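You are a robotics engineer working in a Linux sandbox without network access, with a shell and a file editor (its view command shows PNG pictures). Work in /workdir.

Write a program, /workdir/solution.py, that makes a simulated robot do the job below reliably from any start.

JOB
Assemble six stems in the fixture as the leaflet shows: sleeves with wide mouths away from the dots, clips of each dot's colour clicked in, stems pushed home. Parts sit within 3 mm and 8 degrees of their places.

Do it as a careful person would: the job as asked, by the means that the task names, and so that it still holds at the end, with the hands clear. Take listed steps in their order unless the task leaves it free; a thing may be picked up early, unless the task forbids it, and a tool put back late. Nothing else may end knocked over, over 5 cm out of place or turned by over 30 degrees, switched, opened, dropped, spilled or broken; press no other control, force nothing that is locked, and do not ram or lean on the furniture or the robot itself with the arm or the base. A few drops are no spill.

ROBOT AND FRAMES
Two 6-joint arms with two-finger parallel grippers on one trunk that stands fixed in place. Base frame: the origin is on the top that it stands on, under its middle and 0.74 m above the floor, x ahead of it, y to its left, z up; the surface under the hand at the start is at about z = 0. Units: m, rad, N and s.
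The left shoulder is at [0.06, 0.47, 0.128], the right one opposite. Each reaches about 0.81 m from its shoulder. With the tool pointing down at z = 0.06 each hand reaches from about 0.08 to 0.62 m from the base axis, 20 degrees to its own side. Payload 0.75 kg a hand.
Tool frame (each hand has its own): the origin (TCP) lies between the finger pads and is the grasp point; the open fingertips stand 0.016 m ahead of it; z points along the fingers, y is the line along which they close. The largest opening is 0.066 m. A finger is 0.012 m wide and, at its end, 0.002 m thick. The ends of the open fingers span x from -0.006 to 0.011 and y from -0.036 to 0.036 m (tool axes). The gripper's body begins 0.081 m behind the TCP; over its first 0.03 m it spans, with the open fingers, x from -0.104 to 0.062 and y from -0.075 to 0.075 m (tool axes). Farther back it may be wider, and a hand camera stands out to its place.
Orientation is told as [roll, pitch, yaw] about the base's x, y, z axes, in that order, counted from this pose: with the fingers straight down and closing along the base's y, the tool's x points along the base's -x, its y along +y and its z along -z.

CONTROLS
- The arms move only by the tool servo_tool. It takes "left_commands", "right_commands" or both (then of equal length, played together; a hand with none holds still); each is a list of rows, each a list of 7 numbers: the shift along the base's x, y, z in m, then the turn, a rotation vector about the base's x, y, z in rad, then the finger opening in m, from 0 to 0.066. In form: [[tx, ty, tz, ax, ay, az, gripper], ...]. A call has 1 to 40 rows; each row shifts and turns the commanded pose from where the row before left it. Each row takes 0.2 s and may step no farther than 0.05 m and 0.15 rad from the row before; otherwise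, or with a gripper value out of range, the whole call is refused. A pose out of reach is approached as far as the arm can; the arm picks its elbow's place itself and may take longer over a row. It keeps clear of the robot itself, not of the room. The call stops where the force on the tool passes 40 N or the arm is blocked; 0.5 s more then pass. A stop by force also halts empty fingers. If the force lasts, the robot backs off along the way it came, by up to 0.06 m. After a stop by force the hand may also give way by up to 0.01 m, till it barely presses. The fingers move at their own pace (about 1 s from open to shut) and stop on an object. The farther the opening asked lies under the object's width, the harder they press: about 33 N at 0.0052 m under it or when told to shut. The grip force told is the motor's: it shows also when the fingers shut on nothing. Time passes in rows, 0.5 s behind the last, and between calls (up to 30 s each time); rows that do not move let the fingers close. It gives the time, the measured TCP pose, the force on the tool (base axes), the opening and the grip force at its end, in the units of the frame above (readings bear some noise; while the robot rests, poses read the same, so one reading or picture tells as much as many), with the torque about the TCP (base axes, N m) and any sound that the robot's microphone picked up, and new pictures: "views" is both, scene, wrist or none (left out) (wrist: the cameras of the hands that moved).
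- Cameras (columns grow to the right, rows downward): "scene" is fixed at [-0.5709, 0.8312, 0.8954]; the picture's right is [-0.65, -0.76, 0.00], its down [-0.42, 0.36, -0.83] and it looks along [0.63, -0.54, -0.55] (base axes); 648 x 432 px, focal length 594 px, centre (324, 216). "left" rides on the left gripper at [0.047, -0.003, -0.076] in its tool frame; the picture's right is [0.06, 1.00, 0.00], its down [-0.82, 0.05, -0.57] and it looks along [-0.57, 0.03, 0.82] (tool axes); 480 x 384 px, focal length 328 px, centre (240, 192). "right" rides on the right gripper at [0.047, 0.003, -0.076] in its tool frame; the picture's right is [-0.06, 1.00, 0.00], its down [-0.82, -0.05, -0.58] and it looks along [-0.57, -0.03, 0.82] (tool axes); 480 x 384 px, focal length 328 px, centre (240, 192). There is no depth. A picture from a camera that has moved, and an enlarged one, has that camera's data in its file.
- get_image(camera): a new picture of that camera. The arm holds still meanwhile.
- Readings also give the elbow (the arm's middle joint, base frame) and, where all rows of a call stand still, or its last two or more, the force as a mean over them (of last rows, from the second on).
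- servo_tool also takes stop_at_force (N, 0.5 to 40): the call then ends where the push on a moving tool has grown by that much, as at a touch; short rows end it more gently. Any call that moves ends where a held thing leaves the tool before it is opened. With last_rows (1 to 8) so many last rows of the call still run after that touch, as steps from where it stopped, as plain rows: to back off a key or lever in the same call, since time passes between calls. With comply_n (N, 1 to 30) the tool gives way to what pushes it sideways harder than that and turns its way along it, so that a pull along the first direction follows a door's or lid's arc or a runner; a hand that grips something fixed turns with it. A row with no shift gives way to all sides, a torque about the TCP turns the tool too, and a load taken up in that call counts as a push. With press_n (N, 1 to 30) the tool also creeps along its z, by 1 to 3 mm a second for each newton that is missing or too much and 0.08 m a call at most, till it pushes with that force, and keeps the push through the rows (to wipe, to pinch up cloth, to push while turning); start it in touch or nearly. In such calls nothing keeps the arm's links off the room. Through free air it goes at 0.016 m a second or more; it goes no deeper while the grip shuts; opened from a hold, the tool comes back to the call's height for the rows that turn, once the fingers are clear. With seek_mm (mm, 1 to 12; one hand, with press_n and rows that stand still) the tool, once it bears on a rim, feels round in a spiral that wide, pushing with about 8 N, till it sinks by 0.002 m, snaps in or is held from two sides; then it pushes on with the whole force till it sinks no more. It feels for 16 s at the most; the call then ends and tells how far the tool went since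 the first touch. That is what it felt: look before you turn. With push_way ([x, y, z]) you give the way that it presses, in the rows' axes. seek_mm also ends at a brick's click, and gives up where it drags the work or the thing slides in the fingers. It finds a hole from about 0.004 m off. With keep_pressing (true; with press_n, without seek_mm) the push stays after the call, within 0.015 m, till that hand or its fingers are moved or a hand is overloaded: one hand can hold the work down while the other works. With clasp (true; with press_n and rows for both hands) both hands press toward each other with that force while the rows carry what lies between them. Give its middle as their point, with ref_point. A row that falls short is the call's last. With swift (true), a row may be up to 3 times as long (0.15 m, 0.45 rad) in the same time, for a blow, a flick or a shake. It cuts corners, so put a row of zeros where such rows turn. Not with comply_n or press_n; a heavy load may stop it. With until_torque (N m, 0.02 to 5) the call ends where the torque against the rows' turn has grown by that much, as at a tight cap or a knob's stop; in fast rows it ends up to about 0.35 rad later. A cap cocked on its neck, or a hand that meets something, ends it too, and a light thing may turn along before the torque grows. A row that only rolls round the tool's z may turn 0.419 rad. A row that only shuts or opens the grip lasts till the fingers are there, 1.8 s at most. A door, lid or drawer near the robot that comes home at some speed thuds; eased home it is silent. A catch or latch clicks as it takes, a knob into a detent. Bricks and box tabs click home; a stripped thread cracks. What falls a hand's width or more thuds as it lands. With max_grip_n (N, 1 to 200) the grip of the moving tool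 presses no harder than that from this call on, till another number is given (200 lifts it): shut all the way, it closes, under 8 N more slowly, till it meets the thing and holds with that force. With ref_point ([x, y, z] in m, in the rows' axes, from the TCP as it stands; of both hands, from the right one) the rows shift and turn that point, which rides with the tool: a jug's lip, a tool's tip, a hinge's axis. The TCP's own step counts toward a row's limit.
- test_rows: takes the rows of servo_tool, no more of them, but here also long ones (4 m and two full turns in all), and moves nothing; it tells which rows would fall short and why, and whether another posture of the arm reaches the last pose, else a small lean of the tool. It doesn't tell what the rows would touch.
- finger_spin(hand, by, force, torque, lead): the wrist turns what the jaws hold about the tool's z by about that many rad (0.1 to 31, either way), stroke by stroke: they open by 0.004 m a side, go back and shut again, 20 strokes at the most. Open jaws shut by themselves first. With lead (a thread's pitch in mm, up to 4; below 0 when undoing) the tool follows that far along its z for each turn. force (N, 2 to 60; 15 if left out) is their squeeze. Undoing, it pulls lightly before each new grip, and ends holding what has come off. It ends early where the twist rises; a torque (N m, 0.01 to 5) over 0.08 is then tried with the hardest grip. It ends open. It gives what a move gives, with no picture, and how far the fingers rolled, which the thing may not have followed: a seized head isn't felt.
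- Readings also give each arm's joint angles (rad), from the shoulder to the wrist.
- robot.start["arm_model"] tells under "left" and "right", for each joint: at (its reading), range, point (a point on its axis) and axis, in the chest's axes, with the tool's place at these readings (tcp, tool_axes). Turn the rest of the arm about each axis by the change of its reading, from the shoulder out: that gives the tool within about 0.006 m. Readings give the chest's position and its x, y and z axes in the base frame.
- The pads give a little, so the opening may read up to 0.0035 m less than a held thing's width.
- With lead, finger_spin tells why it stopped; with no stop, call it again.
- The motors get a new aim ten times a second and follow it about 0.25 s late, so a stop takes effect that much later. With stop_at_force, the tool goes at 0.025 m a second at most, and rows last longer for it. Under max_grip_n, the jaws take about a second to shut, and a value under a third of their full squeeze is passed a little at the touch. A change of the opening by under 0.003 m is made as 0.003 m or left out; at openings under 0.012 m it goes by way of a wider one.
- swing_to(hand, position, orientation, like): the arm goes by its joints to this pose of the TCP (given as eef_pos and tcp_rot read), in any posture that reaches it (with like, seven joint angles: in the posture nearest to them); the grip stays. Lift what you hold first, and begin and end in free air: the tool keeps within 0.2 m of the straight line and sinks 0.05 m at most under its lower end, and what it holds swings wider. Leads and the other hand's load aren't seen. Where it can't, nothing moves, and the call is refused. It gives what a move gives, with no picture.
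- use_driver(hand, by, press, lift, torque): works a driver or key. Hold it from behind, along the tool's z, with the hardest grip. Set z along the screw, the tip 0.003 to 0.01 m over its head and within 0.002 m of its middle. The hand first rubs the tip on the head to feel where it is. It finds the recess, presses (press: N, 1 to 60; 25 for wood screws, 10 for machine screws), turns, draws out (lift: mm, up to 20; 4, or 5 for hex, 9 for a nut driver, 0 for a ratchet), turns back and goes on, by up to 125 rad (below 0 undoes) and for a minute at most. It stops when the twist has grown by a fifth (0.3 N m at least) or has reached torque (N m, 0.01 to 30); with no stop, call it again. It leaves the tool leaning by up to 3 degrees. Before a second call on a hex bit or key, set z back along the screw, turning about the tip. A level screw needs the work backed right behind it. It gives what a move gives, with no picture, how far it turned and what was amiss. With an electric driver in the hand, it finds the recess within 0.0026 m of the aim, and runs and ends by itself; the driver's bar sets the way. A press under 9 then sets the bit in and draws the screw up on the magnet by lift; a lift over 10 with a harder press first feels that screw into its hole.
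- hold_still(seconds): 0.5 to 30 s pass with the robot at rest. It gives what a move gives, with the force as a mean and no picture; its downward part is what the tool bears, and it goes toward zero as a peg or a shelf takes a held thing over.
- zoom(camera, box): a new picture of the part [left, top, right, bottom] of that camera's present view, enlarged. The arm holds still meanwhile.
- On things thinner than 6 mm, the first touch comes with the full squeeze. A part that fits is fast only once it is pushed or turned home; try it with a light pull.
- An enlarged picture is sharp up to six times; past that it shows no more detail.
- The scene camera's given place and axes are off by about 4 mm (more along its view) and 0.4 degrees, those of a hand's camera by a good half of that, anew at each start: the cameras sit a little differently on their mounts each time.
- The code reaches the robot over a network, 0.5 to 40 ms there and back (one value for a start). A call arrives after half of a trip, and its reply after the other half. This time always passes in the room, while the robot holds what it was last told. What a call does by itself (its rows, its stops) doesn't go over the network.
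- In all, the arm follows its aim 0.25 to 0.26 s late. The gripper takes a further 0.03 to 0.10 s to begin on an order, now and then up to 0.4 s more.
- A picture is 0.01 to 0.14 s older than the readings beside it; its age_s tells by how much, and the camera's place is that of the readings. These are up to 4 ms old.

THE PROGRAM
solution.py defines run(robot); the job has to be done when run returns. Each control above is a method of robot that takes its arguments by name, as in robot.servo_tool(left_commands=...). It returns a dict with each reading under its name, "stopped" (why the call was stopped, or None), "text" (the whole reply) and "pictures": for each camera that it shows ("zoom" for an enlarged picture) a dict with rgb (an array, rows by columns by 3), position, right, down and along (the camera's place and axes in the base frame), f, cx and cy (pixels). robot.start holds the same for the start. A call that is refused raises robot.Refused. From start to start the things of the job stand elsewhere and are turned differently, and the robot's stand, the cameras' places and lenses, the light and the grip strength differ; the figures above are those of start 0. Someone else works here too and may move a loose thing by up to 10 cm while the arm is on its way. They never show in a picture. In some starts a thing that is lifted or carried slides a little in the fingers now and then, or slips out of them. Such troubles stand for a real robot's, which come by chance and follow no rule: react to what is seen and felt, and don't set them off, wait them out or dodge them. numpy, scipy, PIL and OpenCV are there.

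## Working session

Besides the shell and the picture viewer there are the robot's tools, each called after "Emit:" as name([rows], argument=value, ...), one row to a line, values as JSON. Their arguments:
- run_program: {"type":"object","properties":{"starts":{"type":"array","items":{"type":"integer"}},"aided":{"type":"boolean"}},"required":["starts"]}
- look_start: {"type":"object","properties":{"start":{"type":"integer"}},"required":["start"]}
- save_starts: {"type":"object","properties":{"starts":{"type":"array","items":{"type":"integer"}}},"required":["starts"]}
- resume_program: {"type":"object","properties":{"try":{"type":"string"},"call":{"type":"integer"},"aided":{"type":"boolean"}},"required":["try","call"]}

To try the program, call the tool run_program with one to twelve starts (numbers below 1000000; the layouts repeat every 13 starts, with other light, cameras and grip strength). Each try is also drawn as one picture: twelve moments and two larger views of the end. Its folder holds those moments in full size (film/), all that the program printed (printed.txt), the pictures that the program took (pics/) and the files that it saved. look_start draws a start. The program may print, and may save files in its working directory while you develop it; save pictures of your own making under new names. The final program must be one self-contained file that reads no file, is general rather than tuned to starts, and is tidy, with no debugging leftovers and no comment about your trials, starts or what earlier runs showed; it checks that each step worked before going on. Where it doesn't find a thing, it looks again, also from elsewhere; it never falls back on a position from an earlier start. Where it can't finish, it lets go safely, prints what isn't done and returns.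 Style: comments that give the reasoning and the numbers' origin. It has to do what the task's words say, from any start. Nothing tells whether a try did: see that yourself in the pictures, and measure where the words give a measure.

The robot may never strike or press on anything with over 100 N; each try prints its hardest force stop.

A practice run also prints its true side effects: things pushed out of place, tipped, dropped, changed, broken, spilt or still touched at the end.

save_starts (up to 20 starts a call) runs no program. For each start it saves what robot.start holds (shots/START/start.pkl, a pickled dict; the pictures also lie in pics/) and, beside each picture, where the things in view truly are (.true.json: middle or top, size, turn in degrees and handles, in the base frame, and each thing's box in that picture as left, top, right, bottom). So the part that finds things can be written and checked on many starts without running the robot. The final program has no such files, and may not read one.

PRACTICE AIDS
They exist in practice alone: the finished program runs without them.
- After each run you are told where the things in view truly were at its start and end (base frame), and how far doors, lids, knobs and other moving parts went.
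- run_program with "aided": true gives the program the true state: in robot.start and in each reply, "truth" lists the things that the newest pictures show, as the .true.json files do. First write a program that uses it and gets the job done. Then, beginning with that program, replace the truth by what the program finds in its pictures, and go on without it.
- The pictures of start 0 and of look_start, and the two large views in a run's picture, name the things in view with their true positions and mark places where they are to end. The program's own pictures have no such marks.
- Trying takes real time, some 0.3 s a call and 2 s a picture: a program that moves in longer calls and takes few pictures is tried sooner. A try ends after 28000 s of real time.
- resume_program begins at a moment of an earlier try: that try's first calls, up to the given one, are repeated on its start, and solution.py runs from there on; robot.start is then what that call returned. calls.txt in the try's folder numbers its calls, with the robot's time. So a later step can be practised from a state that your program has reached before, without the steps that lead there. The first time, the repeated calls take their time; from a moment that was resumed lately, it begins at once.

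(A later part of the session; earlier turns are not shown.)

```bash
cd /workdir; cat dev/p1_geom.py; cat dev/p4_arm.py
```

```text
from collections import namedtuple
from contextlib import suppress
from itertools import product

import cv2
import numpy as np
from scipy.linalg import block_diag
from scipy.spatial.transform import Rotation

# ----------------------------------------------------------------------------- poses
# Lengths are in mm throughout; only the calls to the robot use metres. A pose is a
# 4 x 4 matrix, a twist is [shift in mm, rotation vector in rad].

DEG = np.pi / 180
DOWN = np.diag([-1.0, 1.0, -1.0])       # the tool's axes at roll = pitch = yaw = 0


def pose(R=None, p=(0, 0, 0)):
    T = np.eye(4)
    T[:3, 3] = p
    if R is not None:
        T[:3, :3] = R
    return T


def shift(x=0.0, y=0.0, z=0.0):
    return pose(None, (x, y, z))


def turn(x=0.0, y=0.0, z=0.0):
    return pose(cv2.Rodrigues(np.array([x, y, z], float))[0])


def inv(T):
    return pose(T[:3, :3].T, -T[:3, :3].T @ T[:3, 3])


def apply(T, points):
    return np.asarray(points, float) @ T[:3, :3].T + T[:3, 3]


def rotvec(T):
    return Rotation.from_matrix(T[:3, :3]).as_rotvec()


def twist(T):
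    return np.r_[T[:3, 3], rotvec(T)]


def untwist(d):
    return shift(*d[:3]) @ turn(*d[3:])


def gap(A, B):
    """The twist in the base's axes that takes pose A to pose B."""
    return np.r_[B[:3, 3] - A[:3, 3], rotvec(B @ inv(A))]


def nudge(T, d):
    """Pose T moved by a twist in the base's axes."""
    return pose(turn(*d[3:])[:3, :3] @ T[:3, :3], T[:3, 3] + d[:3])


def heading(T):
    return np.arctan2(T[1, 0], T[0, 0])


def level(T, z=None):
    """Pose T laid flat, optionally at height z."""
    return shift(T[0, 3], T[1, 3], T[2, 3] if z is None else z) @ turn(z=heading(T))


def spread(x, y, z, roll, pitch, yaw):
    """Standard deviations of a pose along and about its own axes, from mm and degrees."""
    return np.array([x, y, z, roll * DEG, pitch * DEG, yaw * DEG])


def near(seen, wanted, limits):
    return seen is not None and bool((np.abs(twist(inv(wanted) @ seen)) < limits).all())


def norm(v):
    return float(np.linalg.norm(v))


def axes_pose(axes, p):
    U, _, V = np.linalg.svd(np.array(axes, float).T)    # the readings are rounded
    return pose(U @ V, p)


# ----------------------------------------------------------------------------- shapes

class Shape:
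    """A rigid thing as the edges that show in a picture and the solids that hide them."""

    def __init__(self, colour=None):
        self.colour = colour
        self.faces = []                     # flat sides: the normal, and points with their shades
        self.marks = np.zeros((0, 6))       # points on sharp edges, with their tangents
        self.boxes = np.zeros((0, 2, 3))
        self.tubes = []                     # round bodies about x: x0, r0, x1, r1, points

    def line(self, a, b, count):
        a, b = np.array(a, float), np.array(b, float)
        points = a + np.outer((np.arange(count) + 0.5) / count, b - a)
        self._add(points, np.tile((b - a) / norm(b - a), (count, 1)))

    def chain(self, corners, counts):
        for i, count in enumerate(counts):
            self.line(corners[i], corners[(i + 1) % len(corners)], count)

    def arc(self, centre, u, v, radius, count, start=-180, end=180):
        a = (start + (end - start) * (np.arange(count)[:, None] + 0.5) / count) * DEG
        self._add(centre + radius * (np.cos(a) * u + np.sin(a) * v), np.cos(a) * v - np.sin(a) * u)

    def ring(self, x, radius, count, half=180):
        """A circle about x, or the part of it within `half` degrees of the top."""
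        self.arc(np.array([x, 0, 0]), np.array([0, 0, 1]), np.array([0, 1, 0]), radius, count, -half, half)

    def box(self, a, b):
        self.boxes = np.vstack([self.boxes, [[np.minimum(a, b), np.maximum(a, b)]]])

    def tube(self, x0, r0, x1, r1, count):
        self.tubes.append((x0, r0, x1, r1, count))

    def face(self, normal, *grids):
        """Each grid is lists of x, y and z, and the logarithm of its brightness there."""
        self.faces.append((np.array(normal), np.array([(*p, shade) for *axes, shade in grids for p in product(*axes)])))

    def _add(self, points, tangents):
        self.marks = np.vstack([self.marks, np.hstack([points, tangents])])

    def all_edges(self, eye):
        """The sharp edges and the outlines of the round bodies as seen from the eye."""
        rows = [self.marks]
        for x0, r0, x1, r1, count in self.tubes:
            slope = (r1 - r0) / (x1 - x0)
            cosine = (r0 + slope * (eye[0] - x0)) / np.hypot(eye[1], eye[2])
            t = (np.arange(count)[:, None] + 0.5) / max(count, 1)
            for side in (-1, 1):
                a = np.arctan2(eye[2], eye[1]) + side * np.arccos(np.clip(cosine, -1, 1))
                along = np.array([1, slope * np.cos(a), slope * np.sin(a)])
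                first = np.array([x0, r0 * np.cos(a), r0 * np.sin(a)])
                rows.append(np.hstack([first + t * (x1 - x0) * along, np.tile(along / norm(along), (count, 1))]))
        return np.vstack(rows)

    def edges(self, eye):
        rows = self.all_edges(eye)
        return rows[~self.hides(rows[:, :3], eye)]

    def hides(self, points, eye, margin=-0.3):
        """Which points a solid hides from the eye. Solids are grown by the margin: shrunk a
        little so as not to hide their own edges, grown to keep clear of another thing's."""
        way = eye - points
        way[np.abs(way) < 1e-6] = 1e-6
        hidden = np.zeros(len(points), bool)
        if len(self.boxes):
            a = (self.boxes[:, 0] - margin - points[:, None]) / way[:, None]
            b = (self.boxes[:, 1] + margin - points[:, None]) / way[:, None]
            near, far = np.minimum(a, b).max(2), np.maximum(a, b).min(2)
            hidden = ((far > near) & (far > 0)).any(1)
        for x0, r0, x1, r1, _ in self.tubes:
            a = (min(x0, x1) - margin - points[:, 0]) / way[:, 0]
            b = (max(x0, x1) + margin - points[:, 0]) / way[:, 0]
            near, far = np.maximum(np.minimum(a, b), 0), np.maximum(a, b)
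            closest = -(points[:, 1:] * way[:, 1:]).sum(1) / (way[:, 1:] ** 2).sum(1)
            across = points[:, 1:] + np.clip(closest, near, far)[:, None] * way[:, 1:]
            hidden |= (far > near) & (np.hypot(*across.T) < min(r0, r1) + margin)
        return hidden


# ----------------------------------------------------------------------------- the arms
# The hand's frame has the tool's axes, with its origin between the fingertips.

FINGERTIPS = shift(3.8, 0, 16)
MOUNTS = {      # the cameras in the hand's frame, from the robot's description
    "left": shift(43.2, -2.76, -91.5) @ turn(*np.array([-28.1, -26.43, 83.63]) * DEG),
    "right": shift(43.2, 2.76, -91.5) @ turn(*np.array([-26.86, -28.55, 90.23]) * DEG)}
JOINTS = [0, 1, 3, 4, 5, 6]     # of the seven readings; the third is a dummy
SWING = (-1.13, 1.33)           # rad; beyond these test_rows says that the arm would meet the body

GAINS = np.array([80, 230, 230, 50, 50, 26]) * 1e3   # N mm / rad; the joints' stiffness
SLACK = np.array([4, 12, 8, 1.5, 3, 4]) * 1e-3      # rad; most of each joint's dead band by friction

# The readings are off by several degrees and millimetres. A Kalman filter learns why from
# every picture of a known thing. Its parts, with their standard deviations beforehand:
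OFFSETS, SAG, WRIST, STAND, LOCAL = slice(0, 6), slice(6, 8), slice(8, 14), slice(14, 20), slice(20, 26)
DOUBT = np.r_[np.array([1.5, 1, 1, 2.5, 2.5, 2.5]) * DEG,    # each joint's zero
              np.array([1.0, 1.0]) * DEG,                    # shoulder and elbow at full stretch
              spread(2, 2, 2, 1, 1, 1),                      # the hand on its wrist
              spread(1, 1, 2, 0.1, 0.1, 0.1),                # the arm's base in the world
              spread(0.6, 0.6, 0.8, 0.15, 0.15, 0.15)]       # the rest, which varies with posture

ENOUGH = 0.45       # a thing that is there scores 0.55 or more, a chance fit under 0.4

Sighting = namedtuple("Sighting", "pose score whole merit state doubt")


class Mishap(Exception):
    """A step did not go as planned; it may be tried again."""


def hand_pose(x=0.0, y=0.0, z=0.0, yaw=0.0, pitch=0.0, roll=0.0):
    """Fingers down, the camera looking along `yaw`; a positive pitch tips its view down."""
    return shift(x, y, z) @ turn(z=yaw) @ turn(y=pitch) @ turn(x=roll) @ pose(DOWN)


def split(step, pace):
    """A twist as rows of at most `pace` mm; none if it is next to nothing."""
    count = int(np.ceil(max(norm(step[:3]) / pace, norm(step[3:]) / 0.1) - 1e-3))
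    return [step / max(count, 1)] * count


class Arm:
    def __init__(self, robot, side):
        self.robot, self.side = robot, side
        model, chest = robot.start["arm_model"][side], np.array(robot.start["chest position"])
        self.axes = np.array([np.array(model["axis"][j]) / norm(model["axis"][j]) for j in JOINTS])
        self.pivots = (np.array(model["point"])[JOINTS] + chest) * 1000
        self.limits = np.vstack([np.add(SWING, (-0.03, 0.03)), np.array(model["range"])[JOINTS[1:]]])
        self.home_q = np.array(model["at"])[JOINTS]
        self.home = axes_pose(model["tool_axes"], (np.array(model["tcp"]) + chest) * 1000)
        self.wrist = apply(inv(self.home @ FINGERTIPS), self.pivots[4])     # in the hand's frame
        self.mount = MOUNTS[side]
        self.lens = None                    # any whole picture of this camera
        self.base = np.eye(4)               # the robot's base frame in the world
        self.state, self.doubt = np.zeros(26), np.diag(DOUBT ** 2)
        self.opening = 66.0                 # as last ordered
        self.q = self.home_q
        self.lead = np.zeros(6)             # how far each joint's aim is ahead of the joint
        self.load = None                    # the part between the fingers,
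        self.held = self.grasp = None       # its pose in the hand's frame, how it was taken,
        self.troubles = 0                   # and the mishaps since
        self.sounds = ""
        self.balked = False                 # whether the last move was cut short by the robot's body
        self.bad_poses = []                 # of the hand, where something went wrong
        self._note(robot.start)

    # ---- where the hand is

    def _note(self, reply):
        side = self.side
        q = np.array(reply[side + "_joint angles"])[JOINTS]
        # What the model can't explain fades over about half a radian of joint travel.
        keep = np.ones(26)
        keep[LOCAL] = np.exp(-norm(q - self.q) / 0.6)
        self.state = self.state * keep
        self.doubt = self.doubt * np.outer(keep, keep) + np.diag((1 - keep ** 2) * DOUBT ** 2)
        self.q = q
        R = Rotation.from_euler("xyz", reply[side + "_tcp_rot"]).as_matrix() @ DOWN
        # The pose is read more finely than the joints, so the difference is carried along.
        self.finer = gap(self._chain(q)[0], pose(R, np.array(reply[side + "_eef_pos"]) * 1000))
        self.width = reply[side + "_gripper_width"] * 1000
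        self.force = self.base[:3, :3] @ reply[side + "_force"]

    def _chain(self, q):
        """The tool's pose in the base frame for these joint angles, and its Jacobian."""
        R, p, axes, pivots = np.eye(3), np.zeros(3), [], []
        for axis, pivot, angle in zip(self.axes, self.pivots, q - self.home_q):
            axes.append(R @ axis)
            pivots.append(R @ pivot + p)
            R = R @ cv2.Rodrigues(axis * angle)[0]
            p = pivots[-1] - R @ pivot
        tool = pose(R, p) @ self.home
        return tool, np.vstack([np.cross(axes, tool[:3, 3] - pivots).T, np.transpose(axes)])

    def _true(self, q, state):
        """The hand's pose in the world when the joints read q."""
        bent = q + state[OFFSETS]
        bent[1:3] -= state[SAG] * self._chain(q)[1][2, 1:3] / 600      # by the weight's lever
        tool = nudge(self._chain(bent)[0], self.finer)
        return nudge(untwist(state[STAND]) @ self.base @ tool @ FINGERTIPS @ untwist(state[WRIST]), state[LOCAL])

    @property
    def hand(self):
        return self._true(self.q, self.state)

    @property
    def camera(self):
        return self.hand @ self.mount

    def links(self, q):
        """Points inside the forearm in the world, from the wrist to both sides of the elbow's
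        wide housing (300 mm from the shoulder, straight up when that joint reads 0)."""
        swing = pose(None, self.pivots[1]) @ turn(z=q[0] * self.axes[0, 2])
        elbow = apply(swing @ turn(y=q[1]), [(0, -30, 300), (0, 30, 300)])
        wrist = apply(self._chain(q)[0] @ FINGERTIPS, self.wrist)
        return apply(self.base, np.vstack(np.linspace(elbow, wrist, 6)))

    def anchor(self, base, loose):
        """Move the world's origin: the robot's base frame lies at this pose in it, this surely."""
        self.base = base
        self.doubt[STAND, STAND] += np.diag(loose ** 2)

    def joints_for(self, hand, near=None):
        """The joint readings that put the hand at this pose, or None. Without `near`, the
        search starts with the elbow up and the wrist's last joint in mid range."""
        q = near
        if near is None:
            here = apply(inv(self.base) @ hand, self.wrist) - self.pivots[1]
            q = np.array([np.arctan2(here[1], here[0]) * self.axes[0, 2], 0.3, 1.5, 0, 1.35, 0])
            if not SWING[0] - 0.15 < q[0] < SWING[1] + 0.15:
                return None
            q[5] = twist(inv(self._true(q, self.state)) @ hand)[5] * np.sign(self.axes[5] @ self.home[:3, 2])
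        for _ in range(25):
            error = gap(inv(self.base) @ self._true(q, self.state) @ inv(FINGERTIPS), inv(self.base) @ hand @ inv(FINGERTIPS))
            if norm(error[:3]) < 0.03 and norm(error[3:]) < 2e-4:
                q = np.r_[q[:5], np.angle(np.exp(1j * q[5]))]
                return q if (q > self.limits[:, 0]).all() and (q < self.limits[:, 1]).all() else None
            step = np.linalg.solve(self._chain(q + self.state[OFFSETS])[1], error)
            q = q + step / max(1, np.abs(step).max() / 0.4)
            if q[2] < 0.1:      # the elbow is straight: out of reach
                return None
        return None

    # ---- looking

    def picture(self, point=None):
        """The camera's whole view, or enlarged about a point as if that were 100 mm away."""
        if point is None:
            picture = Picture(self.robot.get_image(camera=self.side)["pictures"][self.side])
        else:
            point = apply(inv(self.camera), point)
            half = self.lens.size / 2 / np.clip(point[2] / 100, 1.1, 5)
            middle = np.clip(self.lens.project(point), half, self.lens.size - half)
            box = [int(round(edge)) for edge in (*(middle - half), *(middle + half))]
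            picture = Picture(self.robot.zoom(camera=self.side, box=box)["pictures"]["zoom"])
        for polygon in finger_shadows(self.width):
            picture.cover(apply(inv(self.mount), polygon))
        return picture

    def find_mount(self):
        """The camera sits a little differently each time; the open fingers show how."""
        picture = self.lens = Picture(self.robot.get_image(camera=self.side)["pictures"][self.side])
        match = Match(picture, finger_shape(self.width), inv(MOUNTS[self.side]),
                      np.diag(spread(2.5, 2, 3, 0.3, 0.3, 0.3) ** 2))
        if match.score > 0.6:
            self.mount = inv(match.pose)
        return match.score > 0.6

    def sight(self, picture, shape, guess, loose, blockers=(), rest=np.eye(4)):
        """Match a thing near the guess (a pose in the world; `loose` is its spread), from
        which it stands off by `rest`. The difference is shared between the thing and the
        filter, by how unsure each is."""
        def seen(x):
            return inv(self._true(self.q, self.state + x[:26]) @ self.mount) @ guess @ untwist(x[26:]) @ rest
        expected = seen(np.zeros(32))
        slopes = np.array([twist(inv(expected) @ seen(d)) for d in np.eye(32) * 1e-4]).T / 1e-4
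        doubt = block_diag(self.doubt, np.diag(loose ** 2))
        joint = slopes @ doubt @ slopes.T + np.diag(spread(0.1, 0.1, 0.1, 0.03, 0.03, 0.03) ** 2)
        view = inv(self.camera)
        match = Match(picture, shape, expected, joint, [(s, view @ T) for s, T in blockers])
        gain, x = doubt @ slopes.T @ np.linalg.inv(joint), np.zeros(32)
        for _ in range(3):
            x = gain @ (twist(inv(seen(x)) @ match.pose) + slopes @ x)
        shrink = match.information @ np.linalg.inv(np.eye(6) + joint @ match.information)
        return Sighting(guess @ untwist(x[26:]) @ rest, match.score * (match.seen >= 25), match.whole, max(match.merit, 0),
                        self.state + x[:26], (doubt - doubt @ slopes.T @ shrink @ slopes @ doubt)[:26, :26])

    def believe(self, sighting):
        """The thing's pose in the world, or None. If it is there, the filter learns from it."""
        if sighting.score < ENOUGH:
            return None
        self.state, self.doubt = sighting.state, sighting.doubt
        self.base, self.state[STAND] = untwist(self.state[STAND]) @ self.base, 0
        return sighting.pose

    def locate(self, picture, shape, guesses, loose, blockers=()):
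        return self.believe(max((self.sight(picture, shape, guess, loose, blockers) for guess in guesses), key=lambda s: s.merit))

    def locate_held(self, picture, shape, guess, loose, slides):
        """The same for a thing between the fingers; poses are in the hand's frame. It pivots about
        the pads. It is taken to have slid down or tipped `slides` times as far if that fits clearly better."""
        lever = np.eye(6)
        lever[:3, 3:] = np.cross(inv(guess)[:3, 3] * (1, 0, 0), np.eye(3)).T
        matches = {s: Match(picture, shape, inv(self.mount) @ guess, lever @ np.diag((loose * (1, 1, s, 1, s, 1)) ** 2) @ lever.T)
                   for s in {1, slides}}
        match = matches[slides if matches[slides].merit > 1.1 * matches[1].merit else 1]
        return self.mount @ match.pose if match.score >= ENOUGH - 0.05 and match.seen >= 20 else None

    def follow_tip(self, picture):
        """A stem may have tipped in the fingers, which shows at its far end alone. So raise its
        model about the pads until the top of the tip leaves the stem's colour, which at this
        grazing angle pales to that of wood."""
        pads = shift(inv(self.held)[0, 3])
        for pitch in np.arange(15, -20, -0.2) * DEG:
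            held = self.held @ pads @ turn(y=pitch) @ inv(pads)
            top = apply(inv(self.mount) @ held, [(106.5, y, 4.3) for y in (-2, 0, 2)])
            if picture.share("orange", top) + picture.share("wood", top) == 0:
                return held
        return self.held

    def aimed(self, hand, point):
        """This pose slid sideways until the point shows just short of the fingertips, in the
        part of the picture that the fingers leave free (5 to 25 degrees off the hand's z)."""
        eye, ray = apply(hand, self.mount[:3, 3]), hand[:3, :3] @ (-np.tan(17 * DEG), 0, 1)
        return shift(*(point - eye - ray * (point[2] - eye[2]) / ray[2])) @ hand

    # ---- moving

    def along(self, start, goal):
        """Hand poses and joints about every 40 mm or 0.25 rad of the way that `go` takes."""
        q0, q1 = self.joints_for(start), self.joints_for(goal)
        if q0 is None or q1 is None:
            yield goal, None
            return
        count, q = int(max(norm(gap(start, goal)[:3]) / 40, np.abs(q1 - q0).max() / 0.25)) + 1, q0
        for t in np.arange(1, count + 1) / count:
            hand = pose(self._true(q0 + t * (q1 - q0), self.state)[:3, :3], start[:3, 3] + t * gap(start, goal)[:3])
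            q = self.joints_for(hand, q)
            yield hand, q

    def _steps(self, q0, q1, pace):
        """A straight line for the tool, turned as the joints would turn it, so that the
        wrist goes round the way that it can. `pace` is in mm a row."""
        first, last = self._chain(q0)[0], self._chain(q1)[0]
        count = int(max(norm(last[:3, 3] - first[:3, 3]) / pace, np.abs(q1 - q0).max() / 0.2)) + 1
        while True:
            path = [pose(self._chain(q0 + t * (q1 - q0))[0][:3, :3], first[:3, 3] + t * (last[:3, 3] - first[:3, 3]))
                    for t in np.linspace(0, 1, count + 1)]
            steps = np.array([gap(a, b) for a, b in zip(path, path[1:])])
            if np.linalg.norm(steps[:, 3:], axis=1).max() < 0.14:       # the controls allow 0.15
                return steps
            count += 1 + count // 10

    def _send(self, steps):
        """Play these steps. What the joints don't follow of them is kept in mind as lead."""
        rows = [[*map(float, step[:3] / 1000), *map(float, step[3:]), self.opening / 1000] for step in steps]
        self.lead = self.lead + np.linalg.solve(self._chain(self.q)[1], np.sum(steps, 0))
        for i in range(0, len(rows), 40):
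            before = self.q
            reply = self.robot.servo_tool(**{self.side + "_commands": rows[i:i + 40]}, views="none")
            self._note(reply)
            self.sounds += str(reply.get("heard") or "")
            self.lead -= self.q - before
            self.balked = "out of reach" in reply["text"]
            if self.balked:
                self.lead = np.clip(self.lead, -SLACK, SLACK)
            if reply["stopped"]:
                self.lead = np.zeros(6)
                self.check_grip()
                raise Mishap(f"the {self.side} arm was stopped")

    def go(self, hand, pace=45.0, touching=False):
        """Move by the difference between where the hand is and this pose. A joint that turns
        back first gets its dead band on top, or the hand would swerve by several mm. In free
        air, what is then still missing is put down to gravity; in touch it is strain, which
        the next move takes off again."""
        before = self.q
        q = self.joints_for(hand, before if norm(gap(self.hand, hand)[3:]) < 0.5 else None)
        if q is None:
            raise Mishap(f"the {self.side} arm can't reach")
        steps = self._steps(before, q, pace)
        first, last = self._chain(before)[1], self._chain(q)[1]
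        going, ending = (np.linalg.solve(J, step) * len(steps) for J, step in ((first, steps[0]), (last, steps[-1])))
        early = np.where(np.abs(going) > 0.002, np.sign(going) * SLACK, np.clip(self.lead, -SLACK, SLACK))
        late = np.where(np.abs(ending) > 0.02, np.sign(ending) * SLACK, early)
        self._send([*split(first @ (early - self.lead), 25), *steps, *split(last @ (late - early), 25)])
        if not touching:
            self.lead = np.where(np.abs(self.q - before) > 0.005, late, np.clip(self.lead, -SLACK, SLACK))
        if norm(gap(self.hand, hand)[:3]) > (5 if self.balked and pace < 20 else 30):
            raise Mishap(f"the {self.side} arm did not get there")

    def relax(self):
        """Take off all strain, lest the hand spring aside when the fingers open."""
        self._send(split(self._chain(self.q)[1] @ -self.lead, 25))

    def sink(self, hand, pace=4.0, touching=False):
        """A short, nearly vertical move. The wrist takes out the level error by tilting the hand
        a fraction of a degree, so that the big joints with their wide dead bands need not turn back."""
        now, upright = apply(self.hand, self.wrist), apply(hand, self.wrist)
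        tilt = np.cross(upright - hand[:3, 3], (now - upright) * (1, 1, 0)) / norm(self.wrist) ** 2
        self.go(nudge(hand, np.r_[0, 0, 0, tilt * min(1, 1.2 * DEG / (norm(tilt) + 1e-9))]), pace, touching)

    def settle(self, hand, within, tries=4):
        """Soft joints with friction stop a millimetre or so off, so go again until the hand is
        close enough. `within` holds the tolerances across the table and in height."""
        for _ in range(tries):
            error = gap(self.hand, hand)
            if norm(error[:2]) < within[0] and abs(error[2]) < within[1]:
                return
            # A height that is good enough is left alone.
            self.sink(shift(z=-error[2] * (abs(error[2]) < within[1])) @ hand, 8)

    def feel(self, way, distance, step=3.0):
        """Advance in steps until the hand lags 2.5 mm behind them, and take the lag back.
        The force readings are too full of friction to tell a light touch. True if it touched."""
        start, ordered = self.hand[:3, 3], 0.0
        while ordered < distance:
            self._send([np.r_[self.base[:3, :3].T @ way * step, 0, 0, 0]])
            ordered += step
            lag = ordered - (self.hand[:3, 3] - start) @ way
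            if lag > 2.5:
                self._send([np.r_[self.base[:3, :3].T @ way * -lag, 0, 0, 0]])
                return True
        return False

    def lean(self, force):
        """Push with this much more force, until the next `go`. The arm is five times softer
        sideways than outwards, so each joint is wound up by its own share of the load."""
        J = self._chain(self.q)[1]
        force = self.base[:3, :3].T @ force
        lever = (self._chain(self.q)[0] @ FINGERTIPS)[:3, 3] - self._chain(self.q)[0][:3, 3]
        self._send(split(J @ (J.T @ np.r_[force, np.cross(lever, force)] / GAINS), 8))

    def grip(self, opening):
        """Open or shut. A row that only changes the grip lasts until the fingers are there."""
        self.opening = float(opening)
        self._send(np.zeros((1, 6)))

    def take(self, part, held, grasp):
        self.load, self.held, self.grasp, self.troubles = part, held, grasp, 0

    @property
    def holding(self):
        return self.width > 4       # half of the thinnest part

    def check_grip(self):
        if self.load and not self.holding:
            raise Mishap(f"the {self.load.kind.name} has slipped out")
```

```bash
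cd /workdir; cat dev/p5_plan.py
```

```text
# ----------------------------------------------------------------------------- planning

CRUISE = 90.0       # fingertips in transit: 30 mm over the filled fixture, for load and sag
OWN_SIDE = 590.0    # the table's half width; a wall or other furniture stands beyond
FAR_SIDE = 320.0    # the other arm waits beyond this

# The outside of the hand is a cross: the fingers' rail, a bracket ahead and the camera behind.
BODY = np.array([(x, y, z) for x in (-30, 25) for y in (-75, -38, 0, 38, 75) for z in (-90, -115)]
                + [(x, y, z) for x, z in ((-108, -105), (-108, -150), (-70, -105), (58, -97)) for y in (-24, 24)]
                + [(x, y, z) for x in (-30, 30) for y in (-35, 35) for z in (-180, -235)], float)


class Kind(namedtuple("Kind", "name shape length width rests opening gripped depth spots ends pitches spare_spots rolls")):
    """The size is that of a part's patch of colour, `rests` are the poses in which it can lie on
    a floor (upright first), `gripped` is what the fingers read on it. They take it at one of the
    `spots` along it, their lowest corner `depth` under its axis, at one of the `pitches`. Just
    to move it, any of the `spare_spots` and `rolls` will do."""

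    def fits(self, width):
        return abs(width - self.gripped) < 2


# The hand's pose is in the part's `frame`. Only a square grasp serves for fitting.
Grasp = namedtuple("Grasp", "cost hand opening square")
NO_GRASP = Grasp(np.inf, None, None, False)


def rests(*poses):
    return [shift(z=height) @ turn(z=yaw * DEG) @ turn(roll * DEG, pitch * DEG) for height, roll, pitch, yaw in poses]


# A sleeve is taken between its lugs. It can also lie on a lug, or on its pocket.
SLEEVE = Kind("sleeve", sleeve_shape(), 96, 20,
              rests((SLEEVE_AXIS, 0, 0, 0), (SLEEVE_AXIS, 180, 0, 0),
                    *((z, s * roll, 0, 0) for z, roll in ((13.2, 42), (17, 90), (13.2, 138)) for s in (-1, 1))),
              42, 28.1, 6.0, (1.6,), (0, 180), (0, -8, 8, -16, 16, -23, 23, -30, 30), (1.6, -34, 41), (0, 10, 36, 45))
# A clip is taken as low as the pocket's rails allow. It can lie on any of its sides.
CLIPS = {colour: Kind(colour + " clip", clip_shape(colour), 16, 10,
                      rests((CLIP_MIDDLE, 0, 0, 0), (4, 180, 0, 0), (5.4, 90, 0, 0), (5.4, -90, 0, 0), (8.5, 0, -90, 0), (8.5, 0, 90, 0)),
                      24, 10.3, 2.0, (0,), (0, 180), SLEEVE.pitches, (0,), (0, 10, 20)) for colour in ("red", "green", "blue")}
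# A stem is taken behind its middle, leaning back, so that the camera sees the tip ahead.
STEM = Kind("stem", stem_shape(), 210, 7, rests((STEM_AXIS, 0, 0, 0)),
            26, 8.0, 4.0, (-50, -30, -12), (0,), (-12, -18, -9, -6, -24), (-12, -55, 35, 85), (0, 10, 20))

# The normals of the flats that the pads line up with: every 45 degrees round a part, and its ends.
FLATS = np.array([(0, np.cos(a), np.sin(a)) for a in np.arange(8) * 45 * DEG] + [(1, 0, 0), (-1, 0, 0)])


class Part:
    """A part rests on a level floor at this height, or, if that is None, is perched anyhow."""

    def __init__(self, kind, place, floor=None, score=1.0):
        self.kind, self.floor, self.score = kind, floor, score
        self.handled = False
        self.put(place)

    def put(self, place):
        self.rest = max(self.kind.rests, key=lambda rest: round(rest[2, :3] @ place[2, :3], 6))
        self.ground = level(place @ inv(self.rest), self.floor)
        self.pose = place if self.floor is None else self.ground @ self.rest
        # Grasps are planned in a level frame at its middle, but follow a long perched part's slant.
        self.frame = pose(self.ground[:3, :3], self.pose[:3, 3])
        if self.floor is None and not self.small and place[2, 2] > np.cos(35 * DEG):
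            self.rest, self.frame = self.kind.rests[0], place

    @property
    def upright(self):
        return self.rest is self.kind.rests[0]

    @property
    def small(self):
        return self.kind.length < 30

    @property
    def block(self):
        half = np.array([self.kind.length / 2 + 3, 0.7 * self.kind.width, 0.65 * self.kind.width])
        return self.pose, -half, half


def fingers(opening):
    """Points on the outside of the fingers, in the hand's frame."""
    outline = ((-5, 1.8, 0), (5, 1.8, 0), (-9, 4, -12), (7, 7, -12), (10, 13, -25), (14, 21, -44), (-23, 5, -50))
    return np.array([(x, s * (opening / 2 + y), z) for x, y, z in outline for s in (-1, 1)])


def clearance(points, blocks):
    """How far each point is from the nearest of these blocks: (pose, low corner, high corner)."""
    gaps = [np.full(len(points), np.inf)]
    for place, low, high in blocks:
        p = apply(inv(place), points)
        gaps.append(np.maximum(low - p, p - high).max(1))
    return np.min(gaps, 0)


def raised(hand, z):
    """The hand drawn back along its fingers up to this height."""
    return hand @ shift(z=max(z - hand[2, 3], 0) / hand[2, 2])


def grasp_pose(spot, end, pitch, depth, roll=0):
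    """The hand in the part's frame. The fingertips are 10 mm wide, so a corner dips with
    pitch; they are set so that the slanting pads stay centred on the spot."""
    slant = np.sin(pitch * DEG)
    return (shift(spot) @ turn(x=roll * DEG) @ turn(z=end * DEG)
            @ hand_pose(-(2 + 1.5 * depth) * slant, 0, 5 * abs(slant) - depth, 0, pitch * DEG))


def pinched(held):
    """Where a part ends up in the hand's frame once the pads have closed on it."""
    flat = FLATS[np.argmax(FLATS @ held[1, :3])]
    axis = np.cross(flat, held[1, :3])
    spot = shift(inv(held)[0, 3])
    held = held @ spot @ turn(*axis * np.arcsin(norm(axis)) / (norm(axis) + 1e-9))
    return shift(y=-held[1, 3]) @ held @ inv(spot)


def landing(kind, held):
    """The most upright rest in which a part held like this can be laid down with level
    jaws (off slanting ones it rolls), and with the hand's body off the table."""
    def merit(rest):
        hand = rest @ inv(held)
        return rest[2, 2] - 10 * max(abs(hand[2, 1]) - 0.3, 0) - max(10 - apply(hand, BODY)[:, 2].min(), 0) / 5
    return max(kind.rests, key=merit)


def makeshifts(kind):
    """Grasps that will do to move a part: anywhere along it, rolled, or shallow."""
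    grasps = []
    for spot, end, pitch, roll, loss in product(kind.spare_spots, (0, 180), (0, -15, 15, -30, 28, -45),
                                                {s * roll for roll in kind.rolls for s in (-1, 1)}, (0, 0.1, 0.2, 0.3)):
        cost = abs(spot) / 25 + abs(pitch) / 12 + abs(roll) / 6 + 20 * loss
        # Rolled, the lower finger is in the way of going deep, the more so the wider they open.
        grasps.append(Grasp(cost, grasp_pose(spot, end, pitch, kind.depth - loss * kind.width, roll),
                            kind.gripped + 8 if roll else kind.opening, False))
    return grasps


def rightings(part):
    """Grasps after which a tumbled part can be laid down more upright than it is."""
    if part.small:
        # The hand's body lets it pitch from -52 to 38 degrees: just a quarter turn. The
        # clip's closed sides are a better hold than its ends.
        hands = [turn(z=end * DEG) @ hand_pose(pitch=pitch * DEG) @ shift(z=-1.2) for end in range(0, 360, 90) for pitch in (-52, 38)]
        grasps = [Grasp(2 * abs(hand[:3, 1] @ part.rest[:3, 0]), hand, 28, False) for hand in hands]
    else:
        # From 33 degrees the pads turn a sleeve on to its next flat.
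        grasps = [Grasp(abs(pitch) / 12, grasp_pose(1.6, end, pitch, 2, roll), 36, False)
                  for end in (0, 180) for pitch in (0, -15, 15) for roll in (-33, 33)]
    return [grasp for grasp in grasps
            if landing(part.kind, pinched(inv(part.frame @ grasp.hand) @ part.pose))[2, 2] > part.rest[2, 2] + 0.1]


class Planner:
    """Chooses grasps, viewpoints and routes that the arms can reach without touching anything."""

    def __init__(self, arms):
        self.arms = arms
        # Upright cylinders in the base frame (centre, radius, top): the mast, which leans back,
        # and the arms' feet, with the margin that test_rows keeps round them, and turrets.
        self.columns = [((x, 0), radius, top) for x, radius, top in ((-10, 50, 65), (-10, 34, 135), (-25, 30, 250), (-70, 50, 2000))]
        self.columns += [(arm.pivots[0, :2], radius, top) for arm in arms for radius, top in ((116, 76), (55, 170))]
        self.room = []                      # blocks: the leaflet and the wall
        self.bench = []                     # the fixture and the clips' rack, where the fingers work
        self.loose = []                     # parts seen lying about

    def distances(self, arm, points, bench=True):
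        """How far each of these points in the world is from the nearest fixed thing."""
        p, outwards = apply(inv(arm.base), points), points[:, 1] * np.sign(arm.pivots[0, 1])
        gaps = [OWN_SIDE - outwards, FAR_SIDE + outwards, clearance(points, self.room + (self.bench if bench else []))]
        gaps += [np.maximum(np.hypot(*(p[:, :2] - centre).T) - radius, p[:, 2] - top) for centre, radius, top in self.columns]
        return np.min(gaps, 0)

    def neighbours(self, part):
        return self.bench + [other.block for other in self.loose if other is not part]

    def strain(self, arm, hand, q, load=(), working=False):
        """A cost for one pose: 0 if easy, growing near obstacles and the ends of the joints'
        ranges, infinite if unsafe. `load` holds points of a carried part in the hand's frame."""
        if q is None or not SWING[0] < q[0] < SWING[1] or not 0.5 < q[2] < 2.8 or abs(q[5]) > 2.93:
            return np.inf
        body, tips = apply(hand, BODY), apply(hand, np.vstack([fingers(44), *load]))
        room = min(self.distances(arm, body).min(), body[:, 2].min() - 4,
                   clearance(body, [part.block for part in self.loose]).min(),
                   self.distances(arm, tips, not working).min(),
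                   self.distances(arm, arm.links(q)).min() - 26)                # half a link's width
        if room < 6:
            return np.inf
        return (max(0, 25 - room) / 5 + 60 * max(0, q[0] - SWING[1] + 0.06) + 35 * max(0, 1.0 - q[2]) ** 2
                + 5 * max(0, abs(q[5]) - 2.6))

    def cost(self, arm, hands, working=True):
        """The worst strain among these poses. What has failed before had better be done otherwise."""
        worst = 0.0
        for hand in hands:
            failures = sum(near(hand, bad, spread(40, 40, 100, 5, 5, 15)) for bad in arm.bad_poses)
            worst = max(worst, self.strain(arm, hand, arm.joints_for(hand), working=working) + 1.5 * failures)
            if worst == np.inf:
                break
        return worst

    def easiest(self, arm, hands):
        """The first of these poses that is easy, else the least hard."""
        return min(hands, key=lambda hand: max(self.cost(arm, [hand]), 3))

    def above(self, arm, hand):
        """Where the approach to this pose begins. That is at cruising height, but lower
        where the arm would be at full stretch or would lean back against the wall."""
        heights = [z for z in (CRUISE, 72, 55) if z > hand[2, 3] + 28] or [max(hand[2, 3], CRUISE)]
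        costs = [self.cost(arm, [raised(hand, z)], False) + (CRUISE - z) / 12 for z in heights]
        return raised(hand, heights[np.argmin(costs)])

    def approach(self, arm, hand):
        """The cost of coming down to this pose."""
        if self.cost(arm, [hand]) == np.inf:
            return np.inf
        over = self.above(arm, hand)
        return self.cost(arm, [hand, over]) + (CRUISE - over[2, 3]) / 12

    def holds(self, kind, places):
        """For each arm, the square grasps with which it can hold a part at all these places and
        see its front end (25 of the 30 degrees in view), each with what it costs more than its best."""
        holds = {}
        for arm in self.arms:
            grasps = []
            for spot, end, pitch in product(kind.spots, kind.ends, kind.pitches):
                hand = grasp_pose(spot, end, pitch, kind.depth)
                tip = apply(inv(hand @ arm.mount), (kind.length / 2 * np.cos(end * DEG), 0, 0))
                if tip[1] < tip[2] * np.tan(25 * DEG):
                    cost = (abs(pitch - kind.pitches[0]) + abs(spot - kind.spots[0])) / 8
                    grasps.append(Grasp(cost + self.cost(arm, [place @ hand for place in places]), hand, kind.opening, True))
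            least = min(grasp.cost for grasp in grasps)
            holds[arm] = [grasp._replace(cost=grasp.cost - least) for grasp in grasps if grasp.cost < np.inf]
        return holds

    def grasp(self, part, grasps, limit=np.inf):
        """The best of these grasps (listed by arm) for a part as it lies, and its arm."""
        best, chosen = NO_GRASP, None
        for grasp, arm in sorted(((grasp, arm) for arm in grasps for grasp in grasps[arm]), key=lambda pair: pair[0].cost):
            if grasp.cost >= min(best.cost, limit):
                break
            hand = part.frame @ grasp.hand
            tips = apply(hand, fingers(grasp.opening))
            if part.floor is None or (tips[:, 2].min() > 0 and clearance(tips, self.neighbours(part)).min() > 2):
                cost = grasp.cost + self.approach(arm, hand)
                if cost < min(best.cost, limit):
                    best, chosen = grasp._replace(cost=cost), arm
        return best, chosen

    def useful_grasp(self, part, holds, limit):
        """One of the holds for an upright part, else a grasp that rights it."""
        if part.upright:
            return self.grasp(part, holds, limit)
        return self.grasp(part, dict.fromkeys(self.arms, rightings(part) if part.floor is not None else []), limit + 3)

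    def handy_spot(self, arm, holds):
        """The arm's load as it would lie in the nearest free place where it can be put down and
        (unless `holds` is None) taken up again with ease. None if there is none."""
        kind = arm.load.kind
        rest = landing(kind, arm.held)
        here = level(arm.hand @ arm.held @ inv(rest), 0)
        outline = list(product(np.linspace(-0.55, 0.55, 12) * kind.length, (-kind.width, 0, kind.width), [0]))
        moves = product(range(-420, 421, 35), range(-420, 421, 35), range(-150, 181, 30))
        for x, y, yaw in sorted(moves, key=lambda move: np.hypot(move[0], move[1]) + abs(move[2])):
            part = Part(kind, shift(x, y) @ here @ turn(z=yaw * DEG) @ rest, 0)
            points, hand = apply(part.frame, outline), part.pose @ inv(arm.held)
            if (min(self.distances(arm, points).min(), clearance(points, self.neighbours(part)).min()) > 20
                    and clearance(apply(hand, fingers(kind.opening)), self.neighbours(part)).min() > 5
                    and apply(inv(arm.base), points)[:, 0].min() > 0 and self.approach(arm, hand) < 6
                    and (holds is None or self.useful_grasp(part, holds, 3)[1])):
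                return part
        return None

    def viewpoint(self, arm, point, distance, yaws=range(0, 360, 30)):
        """A hand pose from which the camera looks at this point, as steeply as may be, or None."""
        best = (np.inf, None)
        for pitch in (15, 0, -15):
            for yaw in yaws:
                hand = hand_pose(0, 0, 0, yaw * DEG, pitch * DEG)
                hand = shift(*(point - apply(hand @ arm.mount, (0, 0, distance)))) @ hand
                q = arm.joints_for(hand)
                cost = self.strain(arm, hand, q)
                if cost < np.inf:
                    best = min(best, (cost + (15 - pitch) / 10 + norm(q - arm.q) / 2, hand), key=lambda item: item[0])
        return best[1]

    def route(self, arm, goal):
        """Hand poses that lead to a goal in free air: up if need be, then straight across if
        that is free, else by way of one pose in the open in front of the arm's base."""
        load = []
        if arm.load:
            kind = arm.load.kind
            ends = product(np.linspace(-0.53, 0.53, 7) * kind.length, (-0.7 * kind.width, 0.7 * kind.width), [-0.6 * kind.width])
            load = [apply(arm.held, list(ends))]
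        start = arm.hand
        if start[2, 3] < 50 or self.strain(arm, start, arm.q, load) == np.inf:
            start = self.above(arm, start)

        def free(a, b):
            return all(q is not None and (self.strain(arm, hand, q, load) < np.inf or norm(gap(hand, goal)[:3]) < 1)
                       for hand, q in arm.along(a, b))

        if free(start, goal):
            return [start, goal]
        inward = -np.sign(arm.pivots[0, 1])
        vias = [arm.base @ shift(*arm.pivots[0, :2]) @ turn(z=inward * swing * DEG) @ hand_pose(radius, 0, z, yaw * DEG)
                for swing, radius, z, yaw in product((15, 35, 55, 70), (260, 340, 420), (CRUISE, 180), range(-150, 151, 50))]
        vias.sort(key=lambda via: sum(norm(d[:3]) + 60 * norm(d[3:]) for d in (gap(start, via), gap(via, goal))))
        for via in vias:
            if self.strain(arm, via, arm.joints_for(via), load) < np.inf and free(start, via) and free(via, goal):
                return [start, via, goal]
        raise Mishap(f"the {arm.side} arm finds no free way")
```

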